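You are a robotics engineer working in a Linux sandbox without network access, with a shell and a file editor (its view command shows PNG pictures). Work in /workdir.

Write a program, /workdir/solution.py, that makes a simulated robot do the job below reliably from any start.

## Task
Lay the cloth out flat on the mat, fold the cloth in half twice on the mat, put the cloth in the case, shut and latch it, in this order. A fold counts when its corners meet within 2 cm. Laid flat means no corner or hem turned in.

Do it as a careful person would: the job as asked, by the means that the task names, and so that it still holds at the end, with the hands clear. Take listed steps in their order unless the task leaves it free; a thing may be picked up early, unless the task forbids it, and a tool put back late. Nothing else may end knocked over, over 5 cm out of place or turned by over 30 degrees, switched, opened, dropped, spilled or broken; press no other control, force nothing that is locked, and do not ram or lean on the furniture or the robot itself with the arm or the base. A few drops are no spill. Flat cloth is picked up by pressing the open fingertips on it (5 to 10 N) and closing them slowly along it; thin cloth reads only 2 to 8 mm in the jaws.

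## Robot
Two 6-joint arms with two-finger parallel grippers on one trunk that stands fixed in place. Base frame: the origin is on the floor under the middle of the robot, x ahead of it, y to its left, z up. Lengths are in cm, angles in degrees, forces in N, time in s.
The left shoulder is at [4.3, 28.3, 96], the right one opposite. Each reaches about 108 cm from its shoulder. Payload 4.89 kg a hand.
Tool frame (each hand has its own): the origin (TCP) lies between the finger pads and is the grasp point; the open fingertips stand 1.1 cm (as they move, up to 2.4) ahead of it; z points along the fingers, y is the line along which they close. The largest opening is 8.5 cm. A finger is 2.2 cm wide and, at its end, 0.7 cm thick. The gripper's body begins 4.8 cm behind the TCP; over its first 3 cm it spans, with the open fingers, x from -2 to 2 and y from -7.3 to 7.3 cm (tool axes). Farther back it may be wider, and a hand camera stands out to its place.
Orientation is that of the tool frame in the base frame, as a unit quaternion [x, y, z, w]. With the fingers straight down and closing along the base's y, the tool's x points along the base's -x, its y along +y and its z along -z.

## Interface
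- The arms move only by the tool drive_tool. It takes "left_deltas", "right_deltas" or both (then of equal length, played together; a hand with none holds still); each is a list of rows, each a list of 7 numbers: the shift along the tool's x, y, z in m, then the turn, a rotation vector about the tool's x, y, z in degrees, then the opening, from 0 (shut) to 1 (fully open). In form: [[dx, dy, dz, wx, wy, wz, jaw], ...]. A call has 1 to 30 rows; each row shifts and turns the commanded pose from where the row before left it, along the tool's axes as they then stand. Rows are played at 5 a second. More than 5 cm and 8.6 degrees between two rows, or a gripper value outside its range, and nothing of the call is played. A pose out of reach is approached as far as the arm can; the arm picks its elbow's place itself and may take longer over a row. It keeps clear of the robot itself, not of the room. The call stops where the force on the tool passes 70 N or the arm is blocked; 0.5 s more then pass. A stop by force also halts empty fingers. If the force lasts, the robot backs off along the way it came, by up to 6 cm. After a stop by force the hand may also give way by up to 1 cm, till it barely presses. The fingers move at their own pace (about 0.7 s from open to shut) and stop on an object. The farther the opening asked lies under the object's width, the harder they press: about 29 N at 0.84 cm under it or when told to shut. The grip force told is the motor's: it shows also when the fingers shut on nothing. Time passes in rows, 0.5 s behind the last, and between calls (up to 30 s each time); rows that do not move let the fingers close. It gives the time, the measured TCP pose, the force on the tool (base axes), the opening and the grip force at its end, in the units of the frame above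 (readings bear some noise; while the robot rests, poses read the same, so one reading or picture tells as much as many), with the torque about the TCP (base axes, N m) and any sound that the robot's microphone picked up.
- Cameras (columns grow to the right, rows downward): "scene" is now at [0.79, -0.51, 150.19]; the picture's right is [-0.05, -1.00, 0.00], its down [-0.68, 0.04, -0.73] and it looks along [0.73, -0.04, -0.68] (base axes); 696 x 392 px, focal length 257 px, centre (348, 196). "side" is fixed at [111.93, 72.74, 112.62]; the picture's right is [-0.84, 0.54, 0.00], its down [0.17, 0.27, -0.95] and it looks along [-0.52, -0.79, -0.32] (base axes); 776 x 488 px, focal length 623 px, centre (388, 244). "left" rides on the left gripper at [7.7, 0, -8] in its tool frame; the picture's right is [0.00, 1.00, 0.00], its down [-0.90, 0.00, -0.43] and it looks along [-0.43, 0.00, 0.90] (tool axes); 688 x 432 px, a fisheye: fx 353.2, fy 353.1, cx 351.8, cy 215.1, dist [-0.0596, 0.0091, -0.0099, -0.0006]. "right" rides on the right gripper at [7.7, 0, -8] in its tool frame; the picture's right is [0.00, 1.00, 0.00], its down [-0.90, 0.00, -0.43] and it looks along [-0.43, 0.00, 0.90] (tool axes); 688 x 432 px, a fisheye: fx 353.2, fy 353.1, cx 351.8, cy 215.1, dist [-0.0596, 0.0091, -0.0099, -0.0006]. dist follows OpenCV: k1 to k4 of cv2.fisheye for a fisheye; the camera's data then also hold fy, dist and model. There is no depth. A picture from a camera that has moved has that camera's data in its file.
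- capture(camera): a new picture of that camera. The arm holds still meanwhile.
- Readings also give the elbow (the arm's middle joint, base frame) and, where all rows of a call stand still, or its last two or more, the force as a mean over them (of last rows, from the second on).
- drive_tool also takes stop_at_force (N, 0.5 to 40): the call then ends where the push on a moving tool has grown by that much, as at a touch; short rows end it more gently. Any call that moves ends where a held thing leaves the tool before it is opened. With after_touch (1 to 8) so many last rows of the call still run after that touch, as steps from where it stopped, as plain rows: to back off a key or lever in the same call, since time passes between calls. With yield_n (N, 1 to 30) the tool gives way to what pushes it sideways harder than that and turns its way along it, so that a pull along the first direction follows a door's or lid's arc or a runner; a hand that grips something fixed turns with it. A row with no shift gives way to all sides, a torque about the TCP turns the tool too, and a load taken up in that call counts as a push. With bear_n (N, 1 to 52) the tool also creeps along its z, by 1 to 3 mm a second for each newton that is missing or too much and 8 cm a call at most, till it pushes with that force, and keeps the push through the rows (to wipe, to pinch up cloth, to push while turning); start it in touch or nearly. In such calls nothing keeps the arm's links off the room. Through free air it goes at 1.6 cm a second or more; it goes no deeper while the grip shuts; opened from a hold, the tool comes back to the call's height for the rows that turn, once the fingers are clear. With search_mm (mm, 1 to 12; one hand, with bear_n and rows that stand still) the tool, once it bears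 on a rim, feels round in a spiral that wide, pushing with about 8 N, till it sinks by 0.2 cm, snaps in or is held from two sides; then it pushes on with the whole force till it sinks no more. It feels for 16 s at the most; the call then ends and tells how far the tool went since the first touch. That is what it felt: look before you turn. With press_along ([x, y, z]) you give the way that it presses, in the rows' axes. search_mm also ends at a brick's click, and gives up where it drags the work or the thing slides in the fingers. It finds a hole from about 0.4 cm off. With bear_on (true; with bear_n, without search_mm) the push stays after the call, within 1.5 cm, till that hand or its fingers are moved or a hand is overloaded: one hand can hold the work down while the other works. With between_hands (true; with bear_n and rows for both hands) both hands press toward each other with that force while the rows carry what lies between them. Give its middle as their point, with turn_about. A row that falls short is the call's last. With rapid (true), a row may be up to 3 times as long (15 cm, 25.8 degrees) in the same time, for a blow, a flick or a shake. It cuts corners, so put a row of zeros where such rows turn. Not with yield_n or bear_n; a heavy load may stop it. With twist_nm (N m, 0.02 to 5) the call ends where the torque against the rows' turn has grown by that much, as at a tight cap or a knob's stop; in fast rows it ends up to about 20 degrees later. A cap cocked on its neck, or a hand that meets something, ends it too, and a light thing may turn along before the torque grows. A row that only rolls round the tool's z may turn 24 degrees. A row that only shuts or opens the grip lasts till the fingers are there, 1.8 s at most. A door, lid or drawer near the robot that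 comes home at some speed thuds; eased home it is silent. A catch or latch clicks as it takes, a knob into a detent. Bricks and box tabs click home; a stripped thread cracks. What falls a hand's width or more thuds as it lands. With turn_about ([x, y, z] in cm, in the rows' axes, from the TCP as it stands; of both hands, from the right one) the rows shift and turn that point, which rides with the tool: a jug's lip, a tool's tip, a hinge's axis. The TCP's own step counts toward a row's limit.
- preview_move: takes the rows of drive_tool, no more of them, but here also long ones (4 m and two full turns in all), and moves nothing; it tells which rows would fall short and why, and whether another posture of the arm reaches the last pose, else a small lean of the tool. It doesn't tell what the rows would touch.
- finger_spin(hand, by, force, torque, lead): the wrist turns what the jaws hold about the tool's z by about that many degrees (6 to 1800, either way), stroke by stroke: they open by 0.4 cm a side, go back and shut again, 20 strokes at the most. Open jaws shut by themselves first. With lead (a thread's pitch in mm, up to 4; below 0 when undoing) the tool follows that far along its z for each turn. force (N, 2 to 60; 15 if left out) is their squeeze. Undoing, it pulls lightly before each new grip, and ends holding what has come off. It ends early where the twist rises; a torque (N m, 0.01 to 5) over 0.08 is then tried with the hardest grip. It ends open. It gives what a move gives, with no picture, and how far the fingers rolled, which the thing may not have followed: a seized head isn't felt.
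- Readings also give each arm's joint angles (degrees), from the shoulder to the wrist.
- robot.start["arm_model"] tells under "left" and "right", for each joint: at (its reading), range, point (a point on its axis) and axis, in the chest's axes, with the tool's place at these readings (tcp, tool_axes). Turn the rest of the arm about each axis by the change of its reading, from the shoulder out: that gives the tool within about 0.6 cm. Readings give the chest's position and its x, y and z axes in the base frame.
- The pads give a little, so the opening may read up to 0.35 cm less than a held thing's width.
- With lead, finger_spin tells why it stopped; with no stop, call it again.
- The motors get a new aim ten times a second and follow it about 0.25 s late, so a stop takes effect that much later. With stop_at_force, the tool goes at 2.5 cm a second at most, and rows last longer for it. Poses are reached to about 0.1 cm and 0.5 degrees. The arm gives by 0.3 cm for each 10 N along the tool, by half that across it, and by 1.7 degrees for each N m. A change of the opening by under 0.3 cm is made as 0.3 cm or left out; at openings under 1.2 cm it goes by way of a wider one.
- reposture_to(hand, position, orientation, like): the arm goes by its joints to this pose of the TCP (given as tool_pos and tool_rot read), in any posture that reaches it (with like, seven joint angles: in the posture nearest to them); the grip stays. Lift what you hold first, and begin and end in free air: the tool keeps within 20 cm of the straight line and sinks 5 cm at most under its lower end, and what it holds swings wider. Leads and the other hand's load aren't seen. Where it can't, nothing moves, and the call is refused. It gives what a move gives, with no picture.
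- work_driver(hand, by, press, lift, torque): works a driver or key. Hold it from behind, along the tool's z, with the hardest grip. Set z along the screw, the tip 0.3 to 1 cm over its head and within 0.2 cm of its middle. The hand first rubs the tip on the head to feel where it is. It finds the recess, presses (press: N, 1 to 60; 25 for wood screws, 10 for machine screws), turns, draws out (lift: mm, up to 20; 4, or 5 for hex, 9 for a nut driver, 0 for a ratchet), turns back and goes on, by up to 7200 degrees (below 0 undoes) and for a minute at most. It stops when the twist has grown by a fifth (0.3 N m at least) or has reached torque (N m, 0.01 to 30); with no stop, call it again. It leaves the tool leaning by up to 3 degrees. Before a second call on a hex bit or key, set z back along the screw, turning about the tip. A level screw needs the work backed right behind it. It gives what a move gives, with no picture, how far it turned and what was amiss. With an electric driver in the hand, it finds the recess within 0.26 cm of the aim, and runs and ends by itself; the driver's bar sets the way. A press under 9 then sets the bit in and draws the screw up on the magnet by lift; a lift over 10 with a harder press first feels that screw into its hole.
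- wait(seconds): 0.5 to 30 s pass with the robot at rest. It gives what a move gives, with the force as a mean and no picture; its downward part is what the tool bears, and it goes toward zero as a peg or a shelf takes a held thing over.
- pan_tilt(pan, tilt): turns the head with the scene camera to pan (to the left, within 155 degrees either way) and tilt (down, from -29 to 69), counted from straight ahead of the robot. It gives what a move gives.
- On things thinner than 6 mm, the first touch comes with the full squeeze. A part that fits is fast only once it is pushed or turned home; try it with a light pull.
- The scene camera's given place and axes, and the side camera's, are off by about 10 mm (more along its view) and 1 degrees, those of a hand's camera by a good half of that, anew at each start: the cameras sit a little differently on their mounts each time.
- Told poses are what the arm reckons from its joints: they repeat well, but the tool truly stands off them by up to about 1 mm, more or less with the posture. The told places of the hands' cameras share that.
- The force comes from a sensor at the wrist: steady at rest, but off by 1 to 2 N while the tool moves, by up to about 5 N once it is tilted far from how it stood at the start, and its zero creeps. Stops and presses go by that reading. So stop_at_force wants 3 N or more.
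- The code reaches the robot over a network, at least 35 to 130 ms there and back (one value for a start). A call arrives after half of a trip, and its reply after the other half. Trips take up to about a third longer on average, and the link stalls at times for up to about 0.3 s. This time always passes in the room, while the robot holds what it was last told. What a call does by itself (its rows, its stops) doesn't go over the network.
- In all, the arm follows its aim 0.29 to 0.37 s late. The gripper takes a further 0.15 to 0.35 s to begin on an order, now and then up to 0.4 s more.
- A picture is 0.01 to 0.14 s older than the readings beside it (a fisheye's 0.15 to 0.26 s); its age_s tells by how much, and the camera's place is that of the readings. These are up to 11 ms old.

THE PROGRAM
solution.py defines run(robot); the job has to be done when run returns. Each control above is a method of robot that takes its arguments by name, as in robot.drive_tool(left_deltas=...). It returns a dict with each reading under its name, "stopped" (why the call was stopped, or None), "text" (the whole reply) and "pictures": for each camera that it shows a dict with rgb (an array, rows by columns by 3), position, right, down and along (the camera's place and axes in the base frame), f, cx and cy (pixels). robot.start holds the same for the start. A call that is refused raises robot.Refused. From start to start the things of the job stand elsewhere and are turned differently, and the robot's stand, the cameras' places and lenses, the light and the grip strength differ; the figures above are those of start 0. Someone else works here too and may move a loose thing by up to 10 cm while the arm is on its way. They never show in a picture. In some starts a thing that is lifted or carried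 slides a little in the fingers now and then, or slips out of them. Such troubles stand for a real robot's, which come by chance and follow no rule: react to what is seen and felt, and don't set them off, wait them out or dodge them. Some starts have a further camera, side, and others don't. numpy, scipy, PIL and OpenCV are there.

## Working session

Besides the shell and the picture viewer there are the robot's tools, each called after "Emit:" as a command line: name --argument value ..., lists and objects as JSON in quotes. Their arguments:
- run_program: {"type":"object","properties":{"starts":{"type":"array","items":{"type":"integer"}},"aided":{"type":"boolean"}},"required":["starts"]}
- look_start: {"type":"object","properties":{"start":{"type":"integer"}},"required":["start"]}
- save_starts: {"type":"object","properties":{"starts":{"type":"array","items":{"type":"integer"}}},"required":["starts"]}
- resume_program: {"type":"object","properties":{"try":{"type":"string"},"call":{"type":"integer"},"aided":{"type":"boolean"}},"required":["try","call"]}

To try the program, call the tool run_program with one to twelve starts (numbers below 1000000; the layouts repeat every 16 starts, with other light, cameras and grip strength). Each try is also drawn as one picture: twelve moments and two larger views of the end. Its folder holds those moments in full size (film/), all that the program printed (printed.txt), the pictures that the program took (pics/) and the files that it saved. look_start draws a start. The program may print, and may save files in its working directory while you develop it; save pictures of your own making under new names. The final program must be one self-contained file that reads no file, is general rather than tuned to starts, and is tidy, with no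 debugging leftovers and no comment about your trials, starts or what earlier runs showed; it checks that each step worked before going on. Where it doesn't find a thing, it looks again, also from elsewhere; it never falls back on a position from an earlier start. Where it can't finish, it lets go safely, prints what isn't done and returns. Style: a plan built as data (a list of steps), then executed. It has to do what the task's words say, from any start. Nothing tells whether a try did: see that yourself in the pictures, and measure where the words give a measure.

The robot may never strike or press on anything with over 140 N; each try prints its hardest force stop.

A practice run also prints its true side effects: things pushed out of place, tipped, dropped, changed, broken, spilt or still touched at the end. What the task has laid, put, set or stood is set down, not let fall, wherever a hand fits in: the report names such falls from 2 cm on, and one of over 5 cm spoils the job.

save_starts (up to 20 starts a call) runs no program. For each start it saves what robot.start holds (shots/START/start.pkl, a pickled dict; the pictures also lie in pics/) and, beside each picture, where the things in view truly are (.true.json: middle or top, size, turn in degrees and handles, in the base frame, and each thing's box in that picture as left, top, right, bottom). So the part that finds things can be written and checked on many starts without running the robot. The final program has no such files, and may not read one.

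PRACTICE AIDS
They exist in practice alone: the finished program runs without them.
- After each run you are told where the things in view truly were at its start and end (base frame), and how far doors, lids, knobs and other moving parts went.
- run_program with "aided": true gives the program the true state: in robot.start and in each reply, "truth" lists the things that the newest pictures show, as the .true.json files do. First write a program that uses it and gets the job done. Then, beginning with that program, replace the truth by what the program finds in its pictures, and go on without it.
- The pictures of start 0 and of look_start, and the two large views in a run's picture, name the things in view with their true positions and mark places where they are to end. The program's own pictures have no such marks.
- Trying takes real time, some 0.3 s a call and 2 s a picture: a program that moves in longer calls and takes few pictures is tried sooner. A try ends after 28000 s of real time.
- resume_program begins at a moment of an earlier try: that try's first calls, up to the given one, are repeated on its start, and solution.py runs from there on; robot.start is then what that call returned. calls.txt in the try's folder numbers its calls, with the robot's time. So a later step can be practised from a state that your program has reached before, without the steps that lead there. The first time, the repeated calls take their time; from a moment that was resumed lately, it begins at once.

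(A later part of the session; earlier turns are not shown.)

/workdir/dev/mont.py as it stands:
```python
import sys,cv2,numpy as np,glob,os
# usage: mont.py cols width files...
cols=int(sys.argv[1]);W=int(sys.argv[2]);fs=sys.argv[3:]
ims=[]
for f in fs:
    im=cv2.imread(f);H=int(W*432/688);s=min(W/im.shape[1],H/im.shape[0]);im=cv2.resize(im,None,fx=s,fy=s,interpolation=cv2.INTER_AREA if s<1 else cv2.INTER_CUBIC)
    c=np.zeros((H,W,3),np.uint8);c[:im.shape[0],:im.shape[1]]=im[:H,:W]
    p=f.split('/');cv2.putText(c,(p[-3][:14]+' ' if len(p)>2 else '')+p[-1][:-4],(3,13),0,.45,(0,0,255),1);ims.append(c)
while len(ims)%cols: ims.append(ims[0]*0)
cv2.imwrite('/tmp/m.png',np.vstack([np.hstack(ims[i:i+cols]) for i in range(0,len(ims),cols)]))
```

Emit:
run_program --starts '[0,1,9]' --aided true

```text
start 0: the program ran to its end; ended at 41 s after 27 calls; force stops 0; side effects: none; picture: runs/003_start0/film.png
truly, at the start (base frame, cm): cloth middle [77.1, 34.0, 75.6], its own corners [[87.3, 34.7, 74.1], [80.0, 28.3, 74.1], [67.6, 35.0, 74.1], [73.2, 43.3, 74.1]], 30% lying open; mat top [81.0, 0.0, 74.2], turned -90.0 degrees; case top [83.3, -41.7, 74.4], turned 172.0 degrees; case latch middle [84.8, -30.5, 78.4], turned to 75.0 degrees (shut 0.0, open 75.0)
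truly, at the end (base frame, cm): cloth middle [68.9, 12.9, 75.2], its own corners [[76.2, 13.3, 75.9], [81.8, 8.2, 74.3], [58.0, 14.3, 74.0], [63.9, 16.0, 74.3]], 36% lying open; mat top [81.0, 0.0, 74.2], turned -90.0 degrees; case top [83.3, -41.7, 74.4], turned 172.0 degrees; case latch middle [84.8, -30.5, 78.4], turned to 75.0 degrees (shut 0.0, open 75.0)
truly, parts that move: case latch turns from 0 (shut) to 75 (open) degrees: 75 at the start, 75 to 75 on the way, 75 at the end
5, -0.5]), ('r', [67.96, -15.01, 108.0], 8.51, [2.6, 0.0, -0.7])] []
   cloth [[68.2, 22.3, 96.6], [73.6, 24.1, 96.4], [65.3, 14.5, 115.3], [62.5, 22.4, 113.0]] 0.15 121.0
   cloth {'name': 'cloth', 'centre': [68.4, 22.7, 109.7], 'corners': [[71.1, 26.0, 96.7], [62.1, 27.9, 100.1], [65.3, 14.5, 115.3], [75.1, 19.9, 106.3]], 'top_z': 121.0, 'own_corners': [[68.3, 22.3, 96.6], [73.6, 24.0, 96.4], [65.3, 14.5, 115.3], [62.5, 22.4, 113.0]], 'lies_open': 0.15}
   cloth {'name': 'cloth', 'centre': [68.5, 22.7, 109.7], 'corners': [[71.1, 26.0, 96.7], [62.1, 27.8, 100.1], [65.3, 14.5, 115.3], [75.1, 19.9, 106.3]], 'top_z': 121.0, 'own_corners': [[68.3, 22.2, 96.6], [73.6, 24.0, 96.4], [65.3, 14.5, 115.3], [62.6, 22.5, 113.0]], 'lies_open': 0.15}
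drive t=28.6 None [('l', [68.02, 19.99, 122.0], 0.24, [-0.7, 0.8, -0.1]), ('r', [60.0, -15.06, 112.08], 8.51, [0.5, -0.1, 0.3])] []
drive t=30.3 None [('l', [80.87, 14.29, 116.12], 0.24, [0.2, 0.0, 0.6]), ('r', [60.01, -15.06, 112.07], 8.51, [-0.4, 0.6, 0.6])] []
drive t=32.3 None [('l', [84.06, 11.91, 106.03], 0.24, [-0.2, 0.7, 0.3]), ('r', [60.0, -15.05, 112.08], 8.51, [-0.9, -0.1, 0.6])] []
drive t=37.0 None [('l', [58.04, 11.99, 77.89], 0.24, [1.0, 0.5, -0.4]), ('r', [59.99, -15.04, 112.08], 8.51, [-0.6, -0.1, -0.1])] []
   cloth {'name': 'cloth', 'centre': [68.9, 12.9, 75.2], 'corners': [[79.5, 20.5, 75.6], [58.6, 15.8, 75.0], [56.9, 11.0, 74.7], [81.8, 6.6, 74.5]], 'top_z': 78.0, 'own_corners': [[76.2, 13.2, 75.9], [81.8, 8.2, 74.3], [58.0, 14.5, 74.0], [63.9, 16.0, 74.3]], 'lies_open': 0.36}
drive t=38.4 None [('l', [58.03, 11.99, 77.88], 3.43, [1.2, 0.3, -0.6]), ('r', [59.99, -15.05, 112.08], 8.51, [-0.6, -0.2, 0.2])] []
drive t=40.5 None [('l', [61.96, 12.07, 104.99], 3.43, [-0.7, 0.5, 0.0]), ('r', [59.99, -15.04, 112.08], 8.51, [-0.8, -0.2, 0.0])] []
   cloth [[76.2, 13.3, 75.9], [81.8, 8.2, 74.3], [58.0, 14.3, 74.0], [63.9, 16.0, 74.3]] 0.36 78.1
   cloth {'name': 'cloth', 'centre': [68.9, 12.9, 75.2], 'corners': [[79.5, 20.5, 75.6], [58.7, 15.7, 74.5], [55.9, 11.6, 74.8], [81.8, 6.6, 74.4]], 'top_z': 78.1, 'own_corners': [[76.2, 13.3, 75.9], [81.8, 8.2, 74.3], [58.0, 14.3, 74.0], [63.9, 16.0, 74.3]], 'lies_open': 0.36}
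   cloth {'name': 'cloth', 'centre': [68.9, 12.9, 75.2], 'corners': [[79.5, 20.5, 75.6], [58.7, 15.7, 74.5], [55.9, 11.6, 74.8], [81.8, 6.6, 74.4]], 'top_z': 78.1, 'own_corners': [[76.2, 13.3, 75.9], [81.8, 8.2, 74.3], [58.0, 14.3, 74.0], [63.9, 16.0, 74.3]], 'lies_open': 0.36}
93.78038024902344

start 1: the program ran to its end; ended at 39 s after 27 calls; force stops 0; side effects: none; picture: runs/003_start1/film.png
truly, at the start (base frame, cm): cloth middle [73.9, 31.2, 75.7], its own corners [[82.5, 33.7, 74.1], [77.1, 25.7, 74.1], [64.4, 30.8, 74.1], [77.0, 33.0, 77.4]], 25% lying open; mat top [81.0, 0.0, 74.2], turned -90.0 degrees; case top [75.8, -33.0, 74.4], turned 7.0 degrees; case lid middle [74.2, -19.9, 88.7], turned to 112.0 degrees (shut 0.0, open 112.0); case middle [75.9, -33.4, 76.9], turned 7.0 degrees; case latch middle [77.2, -44.2, 78.4], turned to 75.0 degrees (shut 0.0, open 75.0)
truly, at the end (base frame, cm): cloth middle [72.2, 10.5, 75.2], its own corners [[88.4, 7.5, 74.4], [78.1, 7.3, 74.3], [58.4, 15.3, 74.1], [73.0, 12.8, 74.5]], 38% lying open; mat top [81.0, 0.0, 74.2], turned -90.0 degrees; case top [75.8, -33.0, 74.4], turned 7.0 degrees; case lid middle [74.2, -19.9, 88.7], turned to 112.0 degrees (shut 0.0, open 112.0); case middle [75.9, -33.4, 76.9], turned 7.0 degrees
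truly, parts that move: case lid turns from 0 (shut) to 112 (open) degrees: 112 at the start, 112 to 112 on the way, 112 at the end; case latch turns from 0 (shut) to 75 (open) degrees: 75 at the start, 75 to 75 on the way, 75 at the end
.2, [-0.1, 0.0, -0.5]), ('r', [67.96, -15.02, 108.04], 8.52, [2.1, 1.5, 0.6])] []
   cloth [[66.6, 23.2, 92.7], [74.4, 20.9, 95.8], [69.5, 15.8, 116.8], [62.7, 22.2, 107.3]] 0.12 120.8
   cloth {'name': 'cloth', 'centre': [68.3, 23.1, 107.3], 'corners': [[67.8, 30.1, 95.9], [62.6, 22.2, 108.9], [69.5, 15.8, 116.8], [75.1, 23.9, 96.2]], 'top_z': 120.8, 'own_corners': [[66.5, 23.3, 92.7], [74.3, 20.9, 95.8], [69.5, 15.8, 116.8], [62.7, 22.3, 107.3]], 'lies_open': 0.12}
   cloth {'name': 'cloth', 'centre': [68.2, 23.1, 107.3], 'corners': [[67.9, 30.1, 95.9], [62.7, 22.3, 108.9], [69.5, 15.8, 116.8], [74.9, 23.8, 96.1]], 'top_z': 120.8, 'own_corners': [[66.4, 23.3, 92.7], [74.2, 20.7, 95.8], [69.5, 15.8, 116.8], [62.7, 22.3, 107.3]], 'lies_open': 0.12}
drive t=25.9 None [('l', [68.01, 19.91, 121.96], 0.2, [0.1, 0.1, -0.7]), ('r', [60.03, -15.05, 112.02], 8.52, [0.3, -0.2, -0.2])] []
drive t=27.9 None [('l', [80.87, 14.15, 116.21], 0.2, [-0.4, 0.2, 0.1]), ('r', [60.05, -15.04, 112.02], 8.52, [0.0, -0.4, -0.1])] []
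drive t=29.9 None [('l', [84.0, 11.99, 106.04], 0.2, [-0.5, 0.2, 0.2]), ('r', [60.04, -15.03, 112.02], 8.52, [0.3, -0.2, -0.2])] []
drive t=34.7 None [('l', [57.99, 11.82, 78.03], 0.2, [0.2, 0.5, 0.1]), ('r', [60.05, -15.02, 112.02], 8.52, [0.3, -0.1, -0.2])] []
   cloth {'name': 'cloth', 'centre': [72.2, 10.6, 75.3], 'corners': [[88.4, 7.5, 74.4], [58.7, 15.8, 74.1], [57.3, 11.1, 74.3], [87.3, 6.2, 74.3]], 'top_z': 78.0, 'own_corners': [[88.4, 7.5, 74.4], [78.1, 7.3, 74.3], [58.7, 15.8, 74.1], [72.9, 12.8, 74.6]], 'lies_open': 0.37}
drive t=36.5 None [('l', [57.97, 11.82, 78.02], 3.41, [0.1, 0.3, 0.2]), ('r', [60.05, -15.03, 112.02], 8.52, [0.4, -0.1, -0.1])] []
drive t=38.7 None [('l', [62.01, 12.19, 104.99], 3.41, [-0.1, 0.1, 0.1]), ('r', [60.05, -15.02, 112.01], 8.52, [0.0, 0.0, -0.3])] []
   cloth [[88.4, 7.5, 74.4], [78.1, 7.3, 74.3], [58.4, 15.3, 74.1], [73.0, 12.8, 74.5]] 0.38 78.0
   cloth {'name': 'cloth', 'centre': [72.2, 10.5, 75.2], 'corners': [[88.4, 7.5, 74.4], [58.4, 15.3, 74.1], [55.9, 10.9, 74.3], [87.3, 6.2, 74.3]], 'top_z': 78.0, 'own_corners': [[88.4, 7.5, 74.4], [78.1, 7.3, 74.3], [58.4, 15.3, 74.1], [73.0, 12.8, 74.5]], 'lies_open': 0.38}
   cloth {'name': 'cloth', 'centre': [72.2, 10.5, 75.2], 'corners': [[88.4, 7.5, 74.4], [58.4, 15.3, 74.1], [55.9, 10.9, 74.3], [87.3, 6.2, 74.3]], 'top_z': 78.0, 'own_corners': [[88.4, 7.5, 74.4], [78.1, 7.3, 74.3], [58.4, 15.3, 74.1], [73.0, 12.8, 74.5]], 'lies_open': 0.38}
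81.56538605690002

start 9: the program ran to its end; ended at 38 s after 27 calls; force stops 0; side effects: none; picture: runs/003_start9/film.png
truly, at the start (base frame, cm): cloth middle [74.1, 30.3, 75.8], its own corners [[79.9, 36.4, 74.1], [78.1, 28.0, 74.1], [64.4, 23.9, 74.1], [77.8, 30.4, 77.0]], 24% lying open; mat top [81.0, 0.0, 74.2], turned -90.0 degrees; case top [87.2, -32.0, 74.4], turned 165.0 degrees; case lid middle [83.7, -44.7, 88.7], turned to 112.0 degrees (shut 0.0, open 112.0); case middle [87.3, -31.6, 76.9], turned 165.0 degrees; case latch middle [90.2, -21.1, 78.4], turned to 75.0 degrees (shut 0.0, open 75.0)
truly, at the end (base frame, cm): cloth middle [74.1, 12.4, 75.7], its own corners [[79.7, 11.2, 74.2], [83.2, 16.1, 76.5], [57.4, 11.3, 73.8], [71.3, 10.1, 74.2]], 32% lying open; mat top [81.0, 0.0, 74.2], turned -90.0 degrees; case top [87.2, -32.0, 74.4], turned 165.0 degrees; case lid middle [83.7, -44.7, 88.7], turned to 112.0 degrees (shut 0.0, open 112.0)
truly, parts that move: case lid turns from 0 (shut) to 112 (open) degrees: 112 at the start, 112 to 112 on the way, 112 at the end; case latch turns from 0 (shut) to 75 (open) degrees: 75 at the start, 75 to 75 on the way, 75 at the end
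0.2, -0.5]), ('r', [67.93, -15.05, 107.96], 8.53, [7.7, -6.6, -2.8])] []
   cloth [[70.4, 21.1, 82.9], [66.6, 29.3, 94.0], [67.5, 18.1, 118.1], [63.9, 23.2, 97.5]] 0.11 119.8
   cloth {'name': 'cloth', 'centre': [68.2, 21.1, 100.6], 'corners': [[67.8, 29.2, 93.6], [63.9, 23.1, 97.5], [67.2, 16.9, 94.3], [74.3, 19.4, 89.1]], 'top_z': 119.8, 'own_corners': [[70.4, 21.2, 82.9], [66.3, 29.2, 94.0], [67.5, 18.1, 118.1], [63.9, 23.1, 97.5]], 'lies_open': 0.11}
   cloth {'name': 'cloth', 'centre': [68.2, 21.1, 100.6], 'corners': [[67.6, 29.2, 93.6], [63.8, 22.9, 97.5], [67.3, 16.8, 94.3], [74.4, 19.5, 89.2]], 'top_z': 119.8, 'own_corners': [[70.5, 21.2, 82.9], [66.1, 29.2, 94.0], [67.4, 18.1, 118.2], [63.8, 22.9, 97.5]], 'lies_open': 0.11}
drive t=25.2 None [('l', [68.08, 20.01, 122.0], 0.16, [-0.3, 0.3, 0.0]), ('r', [60.07, -14.99, 112.14], 8.53, [0.1, -0.6, -0.6])] []
drive t=27.2 None [('l', [80.91, 14.19, 116.24], 0.16, [-0.3, 0.0, 0.5]), ('r', [60.11, -14.98, 112.11], 8.53, [0.1, -0.4, -0.3])] []
drive t=29.1 None [('l', [83.96, 12.12, 105.96], 0.16, [0.2, -0.2, -0.1]), ('r', [60.11, -14.99, 112.11], 8.53, [0.0, -0.6, -0.4])] []
drive t=33.9 None [('l', [57.95, 12.1, 78.05], 0.16, [0.9, 0.1, 0.7]), ('r', [60.11, -14.99, 112.11], 8.53, [0.1, -0.4, -0.4])] []
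   cloth {'name': 'cloth', 'centre': [74.0, 12.4, 75.7], 'corners': [[83.6, 19.1, 75.5], [57.1, 11.5, 74.0], [57.1, 11.5, 74.0], [83.1, 8.4, 76.7]], 'top_z': 79.2, 'own_corners': [[79.7, 11.2, 74.2], [83.1, 16.1, 76.5], [57.1, 11.5, 74.0], [71.3, 10.1, 74.2]], 'lies_open': 0.31}
drive t=35.5 None [('l', [57.95, 12.09, 78.05], 3.35, [0.8, 0.1, 0.4]), ('r', [60.11, -14.99, 112.12], 8.53, [0.3, -0.3, -0.5])] []
drive t=37.6 None [('l', [62.03, 11.93, 104.96], 3.35, [0.1, 0.1, -0.2]), ('r', [60.11, -14.99, 112.11], 8.53, [0.2, -0.2, -0.2])] []
   cloth [[79.7, 11.2, 74.2], [83.2, 16.1, 76.5], [57.4, 11.3, 73.8], [71.3, 10.1, 74.2]] 0.32 79.1
   cloth {'name': 'cloth', 'centre': [74.1, 12.4, 75.7], 'corners': [[83.6, 19.1, 75.4], [57.4, 12.7, 74.4], [57.4, 11.3, 73.8], [83.3, 8.4, 76.6]], 'top_z': 79.1, 'own_corners': [[79.7, 11.2, 74.2], [83.2, 16.1, 76.5], [57.4, 11.3, 73.8], [71.3, 10.1, 74.2]], 'lies_open': 0.32}
   cloth {'name': 'cloth', 'centre': [74.1, 12.4, 75.7], 'corners': [[83.6, 19.1, 75.4], [57.4, 12.7, 74.4], [57.4, 11.3, 73.8], [83.3, 8.4, 76.6]], 'top_z': 79.1, 'own_corners': [[79.7, 11.2, 74.2], [83.2, 16.1, 76.5], [57.4, 11.3, 73.8], [71.3, 10.1, 74.2]], 'lies_open': 0.32}
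87.72305727005005
```

```bash
ls /workdir/runs
```

```text
002_start0
003_start0
003_start1
003_start9
```

```bash
cd /workdir/runs; for s in 0 1 9; do ls 003_start$s/pics | grep png | tr '\n' ' '; echo; done; python3 ../dev/mont.py 4 460 $(for s in 0 1 9; do ls 003_start$s/pics/*.png | grep -v 000_ | grep -v scene | sed -n '1,4p;5p;6p;8,9p'; done); grep -a "^drive" 003_start9/printed.txt | head -8 | cut -c1-220;  grep -a -A14 "left_tool_pos" 003_start9/printed.txt | head -50 | cut -c1-200; tail -30 003_start9/printed.txt | head -0
```

```text
000_left.png 000_right.png 000_scene.png 000_side.png 003_left.png 008_left.png 013_scene.png 014_right.png 015_side.png 018_scene.png 019_right.png 020_side.png 027_side.png 030_scene.png 031_left.png 032_side.png 
000_left.png 000_right.png 000_scene.png 000_side.png 003_left.png 007_left.png 012_scene.png 013_right.png 014_side.png 018_scene.png 019_right.png 020_side.png 027_side.png 030_scene.png 031_left.png 032_side.png 
000_left.png 000_right.png 000_scene.png 000_side.png 003_left.png 007_left.png 013_scene.png 014_right.png 015_side.png 018_scene.png 019_right.png 020_side.png 027_side.png 030_scene.png 031_left.png 032_side.png 
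drive t=1.8 None [('l', [66.11, 24.96, 94.97], 3.44, [0.5, -0.4, 0.0]), ('r', [60.04, -20.0, 110.02], 8.53, [0.2, -0.3, -0.4])] []
drive t=3.5 None [('l', [66.12, 25.01, 77.6], 3.44, [0.1, -0.6, 0.3]), ('r', [60.07, -20.01, 110.01], 8.53, [0.5, -0.4, -0.6])] []
drive t=5.0 stopped in row 1 (left hand): the force on the tool changed by as much as was asked; the commanded pose now lies on the row's line, as far along as the tool got [('l', [66.07, 25.01, 76.59], 3.44, [-0.5, 0.4,
drive t=8.5 None [('l', [66.05, 25.02, 76.69], 0.2, [-1.7, -0.5, 6.0]), ('r', [60.05, -20.01, 110.02], 8.53, [0.6, -0.5, -1.0])] []
drive t=10.6 None [('l', [66.07, 25.01, 99.74], 0.16, [0.6, -0.2, -0.1]), ('r', [60.06, -20.0, 110.01], 8.53, [0.3, -0.2, -0.3])] []
drive t=14.5 None [('l', [68.1, 20.04, 121.96], 0.16, [-0.3, -0.1, -0.8]), ('r', [68.0, -15.05, 107.94], 8.53, [7.8, -6.8, -2.2])] []
drive t=19.5 None [('l', [68.09, 20.0, 121.96], 0.16, [-0.5, 0.2, -0.5]), ('r', [67.93, -15.05, 107.96], 8.53, [7.7, -6.6, -2.8])] []
drive t=25.2 None [('l', [68.08, 20.01, 122.0], 0.16, [-0.3, 0.3, 0.0]), ('r', [60.07, -14.99, 112.14], 8.53, [0.1, -0.6, -0.6])] []
left_tool_pos: [66.05, 25.02, 76.69]
left_tool_rot: [-0.289, 0.957, 0.0, 0.001]
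left_ft_force: [-1.7, -0.5, 6.0]
left_mean force: [-0.91, -0.52, 6.33]
left_ft_torque: [0.14, -0.1, -0.01]
left_width: 0.2
left_grip_force: 25.0
left_joint angles: [3.4, 36.1, 0.0, 102.6, 138.8, 90.0, 37.0]
left_elbow: [30.99, 39.82, 130.31]
right_tool_pos: [60.05, -20.01, 110.02]
right_tool_rot: [0.0, 1.0, 0.0, 0.0]
right_ft_force: [0.6, -0.5, -1.0]
right_mean force: [0.59, -0.35, -0.79]
right_ft_torque: [0.08, 0.06, 0.0]
right_width: 8.53
```

View /tmp/m.png

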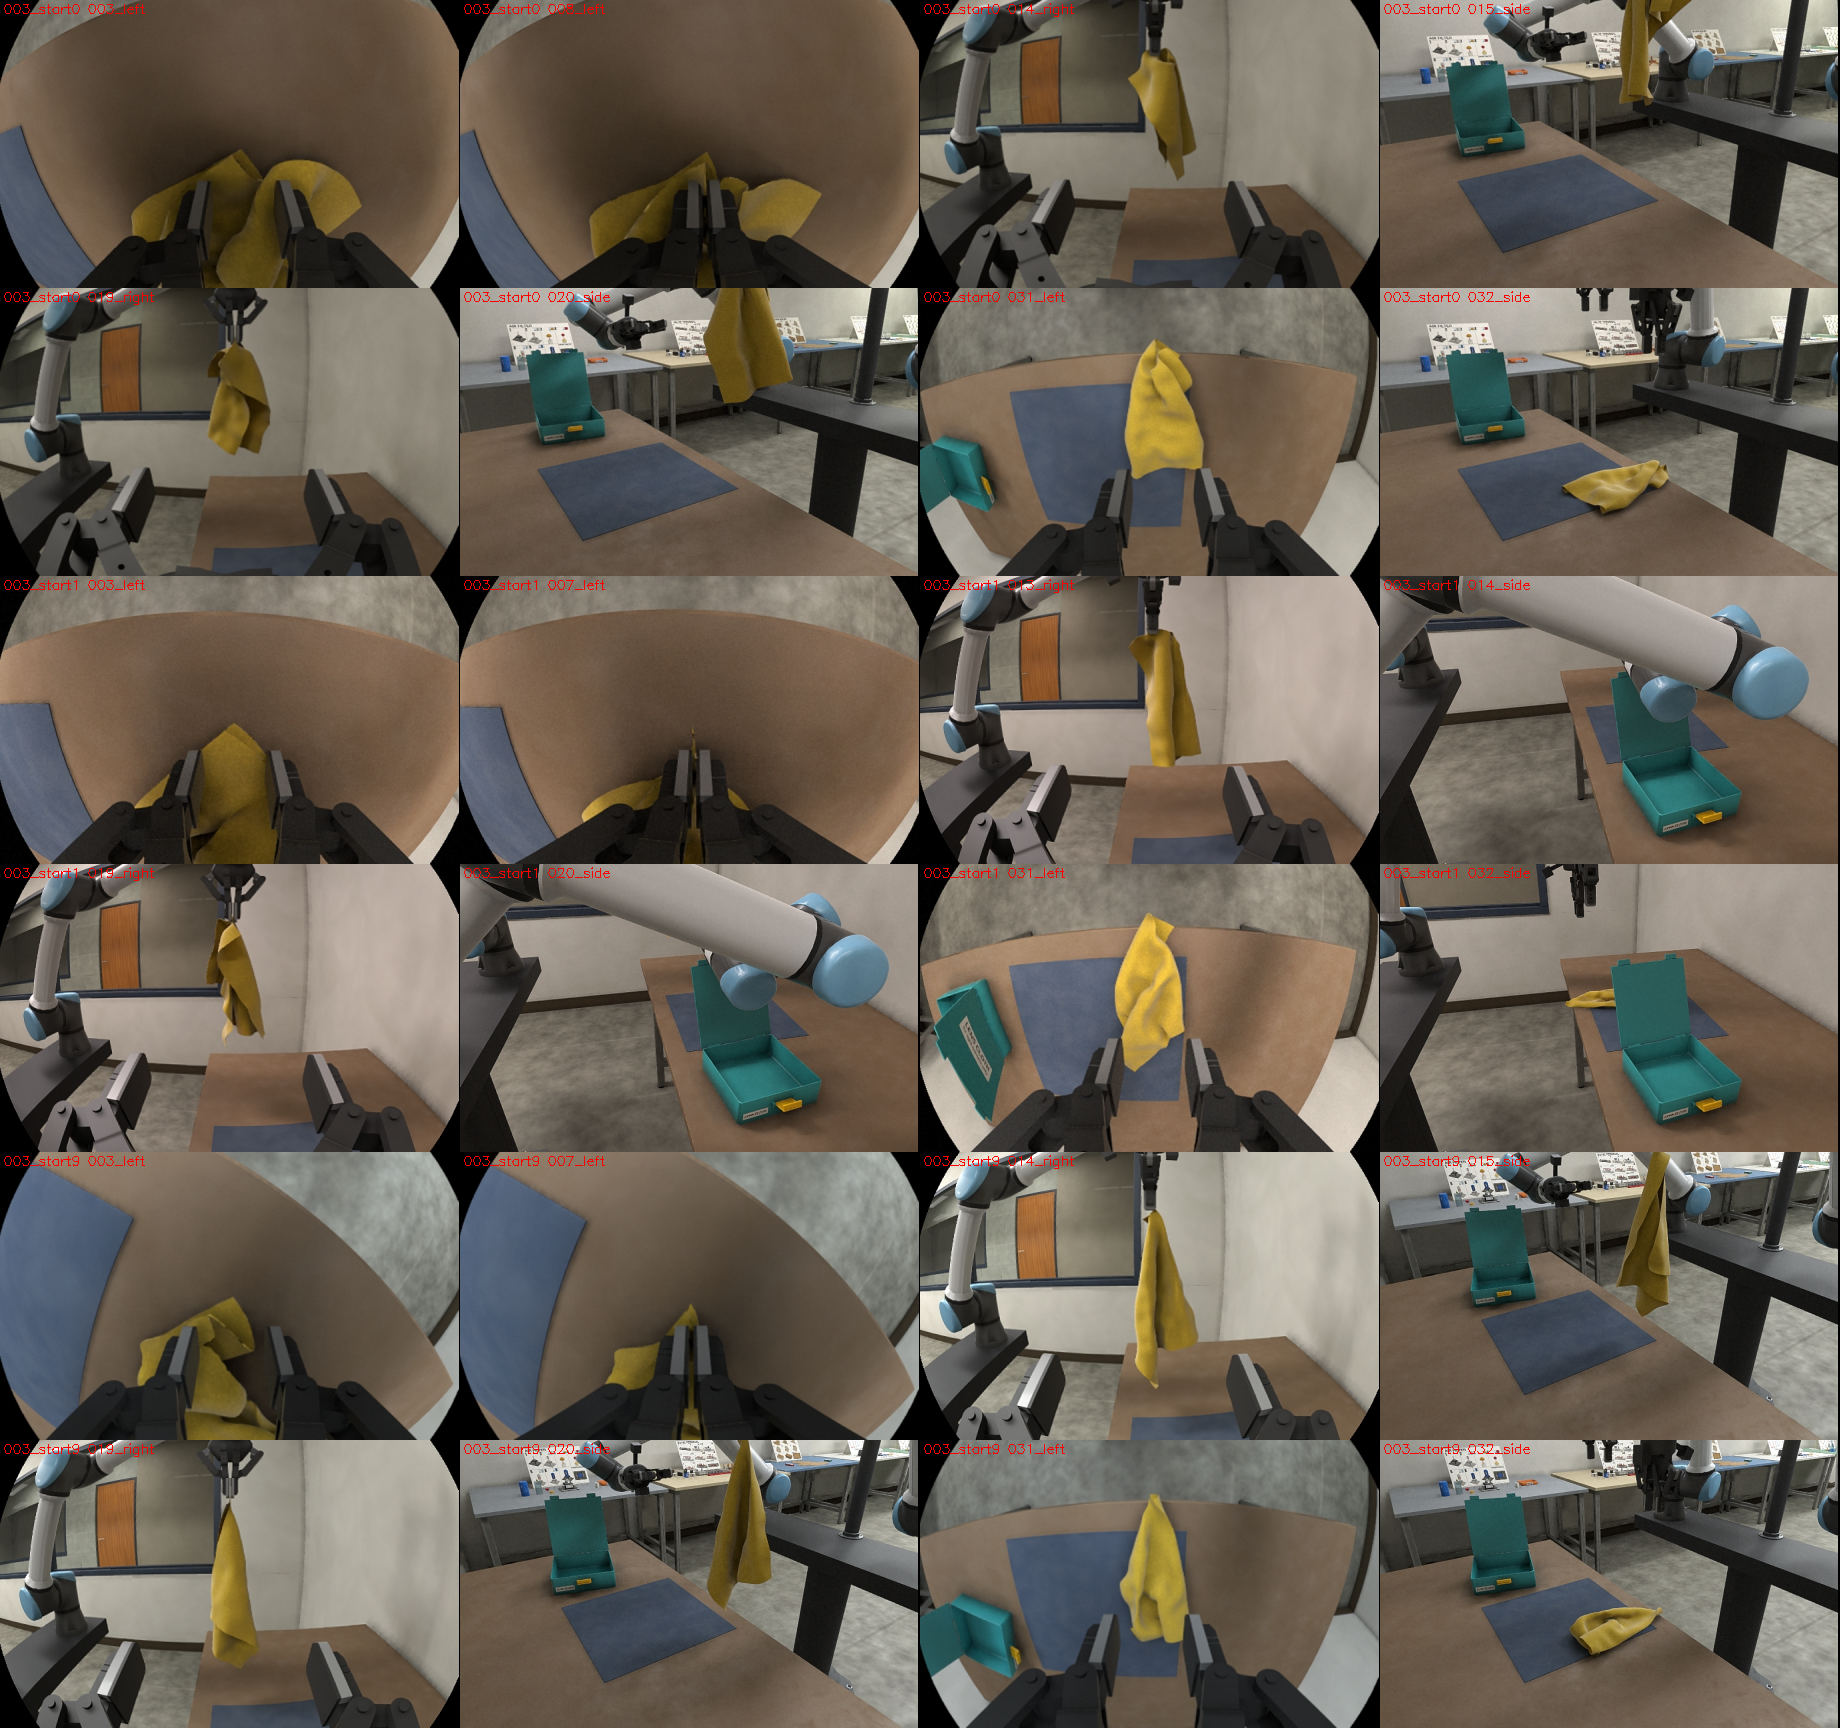

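```bash
cd /workdir/dev; cat > /tmp/a.py <<'E'
import json,pickle,glob,numpy as np,cv2
def proj(c,P):
    d=P-np.array(c['position']);x=d@np.array(c['right']);y=d@np.array(c['down']);z=d@np.array(c['along'])
    if 'dist' in c:
        r=np.hypot(x,y);th=np.arctan2(r,z);k=c['dist'];t=th*(1+k[0]*th**2+k[1]*th**4+k[2]*th**6+k[3]*th**8)
        return c['f']*t*x/r+c['cx'],c['fy']*t*y/r+c['cy']
    return c['f']*x/z+c['cx'],c['f']*y/z+c['cy']
xs=np.arange(140,50,-.4);ys=np.arange(90,-90,-.4);X,Y=np.meshgrid(xs,ys,indexing='ij');P=np.dstack([X,Y,X*0+74.1])
ims=[]
for s in range(16):
    c=pickle.load(open(f'../shots/{s}/start.pkl','rb'))['pictures']['scene']
    u,v=proj(c,P);im=cv2.remap(c['rgb'][:,:,::-1].copy(),u.astype('f'),v.astype('f'),cv2.INTER_LINEAR)
    for y in range(-80,81,20): cv2.line(im,(int((90-y)/.4),215),(int((90-y)/.4),225),(0,0,255));cv2.putText(im,str(y),(int((90-y)/.4)-10,212),0,.35,(0,0,255))
    for x in range(60,140,20): cv2.putText(im,'-'+str(x),(0,int((140-x)/.4)+3),0,.35,(0,0,255))
    cv2.putText(im,str(s),(60,15),0,.6,(0,255,255));ims.append(im)
cv2.imwrite('/tmp/m.png',np.vstack([np.hstack(ims[i*4:i*4+4]) for i in range(4)]))
E
python3 /tmp/a.py
```

```text
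(no output)
```

View /tmp/m.png

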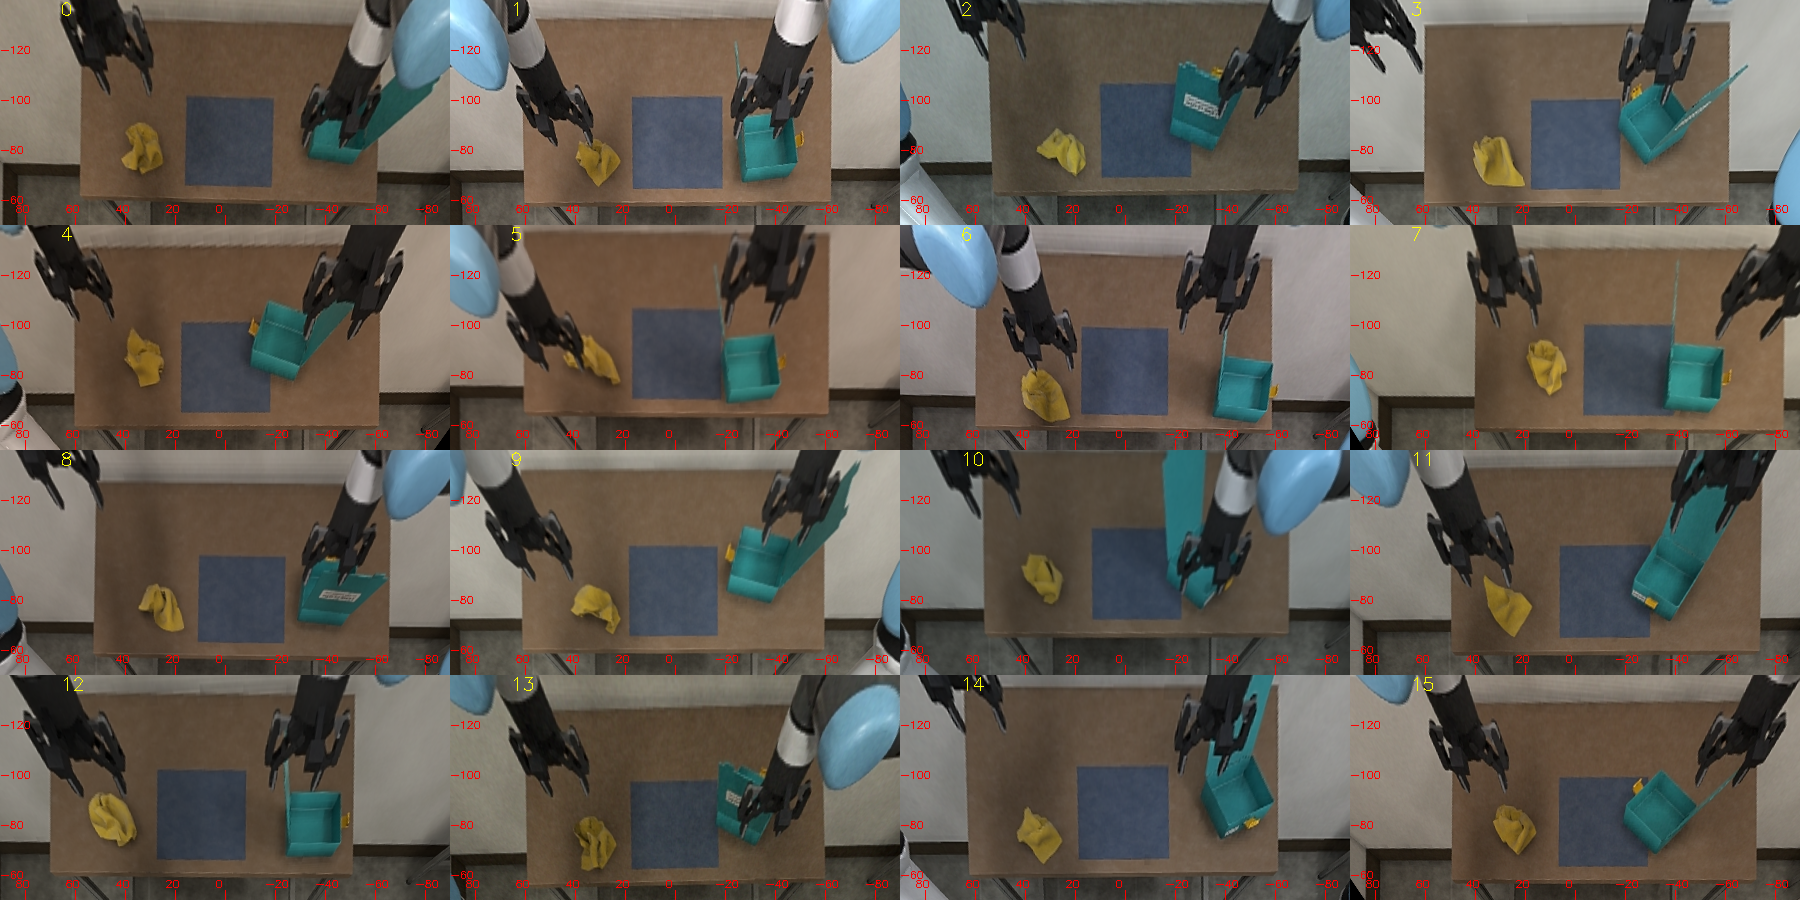

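Emit:
save_starts --starts '[16,17,18,19,20,21,22,23,24,25,26,27,28,29,30,31,32,33,34,35]'

```text
shots/16: start.pkl, pics/000_scene.true.json, pics/000_right.true.json, pics/000_left.true.json, pics/000_side.true.json
shots/17: start.pkl, pics/000_scene.true.json, pics/000_right.true.json, pics/000_left.true.json, pics/000_side.true.json
shots/18: start.pkl, pics/000_scene.true.json, pics/000_right.true.json, pics/000_left.true.json, pics/000_side.true.json
shots/19: start.pkl, pics/000_scene.true.json, pics/000_right.true.json, pics/000_left.true.json, pics/000_side.true.json
shots/20: start.pkl, pics/000_scene.true.json, pics/000_right.true.json, pics/000_left.true.json, pics/000_side.true.json
shots/21: start.pkl, pics/000_scene.true.json, pics/000_right.true.json, pics/000_left.true.json, pics/000_side.true.json
shots/22: start.pkl, pics/000_scene.true.json, pics/000_right.true.json, pics/000_left.true.json, pics/000_side.true.json
shots/23: start.pkl, pics/000_scene.true.json, pics/000_right.true.json, pics/000_left.true.json, pics/000_side.true.json
shots/24: start.pkl, pics/000_scene.true.json, pics/000_right.true.json, pics/000_left.true.json, pics/000_side.true.json
shots/25: start.pkl, pics/000_scene.true.json, pics/000_right.true.json, pics/000_left.true.json, pics/000_side.true.json
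shots/26: start.pkl, pics/000_scene.true.json, pics/000_right.true.json, pics/000_left.true.json, pics/000_side.true.json
shots/27: start.pkl, pics/000_scene.true.json, pics/000_right.true.json, pics/000_left.true.json, pics/000_side.true.json
shots/28: start.pkl, pics/000_scene.true.json, pics/000_right.true.json, pics/000_left.true.json, pics/000_side.true.json
shots/29: start.pkl, pics/000_scene.true.json, pics/000_right.true.json, pics/000_left.true.json, pics/000_side.true.json
shots/30: start.pkl, pics/000_scene.true.json, pics/000_right.true.json, pics/000_left.true.json, pics/000_side.true.json
shots/31: start.pkl, pics/000_scene.true.json, pics/000_right.true.json, pics/000_left.true.json, pics/000_side.true.json
shots/32: start.pkl, pics/000_scene.true.json, pics/000_right.true.json, pics/000_left.true.json, pics/000_side.true.json
shots/33: start.pkl, pics/000_scene.true.json, pics/000_right.true.json, pics/000_left.true.json, pics/000_side.true.json
shots/34: start.pkl, pics/000_scene.true.json, pics/000_right.true.json, pics/000_left.true.json, pics/000_side.true.json
shots/35: start.pkl, pics/000_scene.true.json, pics/000_right.true.json, pics/000_left.true.json, pics/000_side.true.json
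```

```bash
cd /workdir/dev; cat > /tmp/a.py <<'E'
import json,pickle,glob,numpy as np,cv2
ims=[]
for s in range(36):
    st=pickle.load(open(f'../shots/{s}/start.pkl','rb'))
    out=[]
    for n in ('left','right','scene'):
        f=cv2.GaussianBlur(st['pictures'][n]['rgb'].astype('f'),(0,0),1)+6
        a=np.log(f[...,0]/f[...,1]);b=np.log(f[...,2]/f[...,1])
        def med(m): return '(%5.2f %5.2f %3d)'%(np.median(a[m]),np.median(b[m]),np.median(f[...,1][m])) if m.sum()>30 else '(      -        )'
        out.append(''.join(med(m) for m in ((a>.1)&(b>-.55)&(b<-.1),(b<-.8),(b>.12)&(a>-.5)&(a<-.03)&(f[...,1]>40),(a<-.7))))
        if n=='left' and s%2==0:
            H,_,_=np.histogram2d(b.ravel(),a.ravel(),bins=(280,240),range=((-2.2,.6),(-1.8,.6)));ims.append(np.clip(np.log1p(H)*50,0,255).astype('u1'))
    if s%3==0: print(s,out[0],'|',out[2])
cv2.imwrite('/tmp/m.png',np.vstack([np.hstack(ims[i*6:i*6+6]) for i in range(3)]))
E
python3 /tmp/a.py
```

```text
0 ( 0.19 -0.24  88)( 0.20 -0.98 114)(-0.11  0.15  77)(-0.85 -0.02  87) | ( 0.23 -0.27  78)( 0.25 -0.94  97)(-0.30  0.13 116)(-0.79 -0.06  85)
3 ( 0.16 -0.20  97)( 0.15 -0.99 143)(-0.15  0.19  99)(-0.90  0.03 108) | ( 0.16 -0.21  98)( 0.17 -0.90 128)(-0.34  0.17 191)(-0.95  0.03 113)
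6 ( 0.21 -0.21 114)( 0.22 -0.98 125)(-0.09  0.18  95)(-0.74 -0.03  81) | ( 0.21 -0.18  90)( 0.23 -0.89  98)(-0.30  0.20 163)(-0.90  0.06 115)
9 ( 0.14 -0.19  95)( 0.14 -0.94 130)(-0.17  0.20  87)(-0.92  0.04  97) | ( 0.18 -0.24  95)( 0.19 -0.95 122)(-0.33  0.14 163)(-0.91 -0.01 107)
12 ( 0.22 -0.27  93)( 0.20 -0.94 142)(-0.09  0.13  77)(-0.79 -0.06  73) | ( 0.19 -0.24  77)( 0.19 -0.88 117)(-0.29  0.15 127)(-0.93  0.00 103)
15 ( 0.21 -0.23  82)( 0.22 -0.98 114)(-0.10  0.16  77)(-0.92  0.01  99) | ( 0.22 -0.25  79)( 0.24 -0.95 105)(-0.29  0.14 139)(-0.94 -0.01  98)
18 ( 0.21 -0.23  99)( 0.20 -0.99 148)(-0.10  0.16  96)(-0.83  0.01 104) | ( 0.23 -0.25  83)( 0.23 -0.91 123)(-0.29  0.14 146)(-0.83 -0.02  82)
21 ( 0.15 -0.17  77)( 0.17 -0.94  97)(-0.16  0.22  72)(-1.01  0.06  59) | ( 0.17 -0.20  70)( 0.19 -0.87  77)(-0.35  0.19 108)(-0.98  0.05  96)
24 ( 0.18 -0.22  84)( 0.19 -0.98 119)(-0.13  0.17  77)(-0.93  0.01  92) | ( 0.11 -0.15  69)( 0.27 -0.93  90)(-0.25  0.12 111)(-0.76 -0.06  71)
27 ( 0.17 -0.23  94)( 0.17 -1.00 142)(-0.13  0.15  88)(-0.88  0.00 118) | ( 0.17 -0.28  77)( 0.18 -1.00 114)(-0.36  0.12 117)(-0.89 -0.04 107)
30 ( 0.19 -0.23 112)( 0.20 -1.02 146)(-0.11  0.15 108)(-0.82 -0.01 127) | ( 0.18 -0.23  94)( 0.19 -0.91 117)(-0.33  0.15 169)(-0.89  0.00 122)
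33 ( 0.19 -0.22 108)( 0.19 -0.97 132)(-0.11  0.17  90)(-0.86 -0.01  77) | ( 0.21 -0.22  96)( 0.23 -0.92 112)(-0.27  0.16 161)(-0.90  0.02 133)
```

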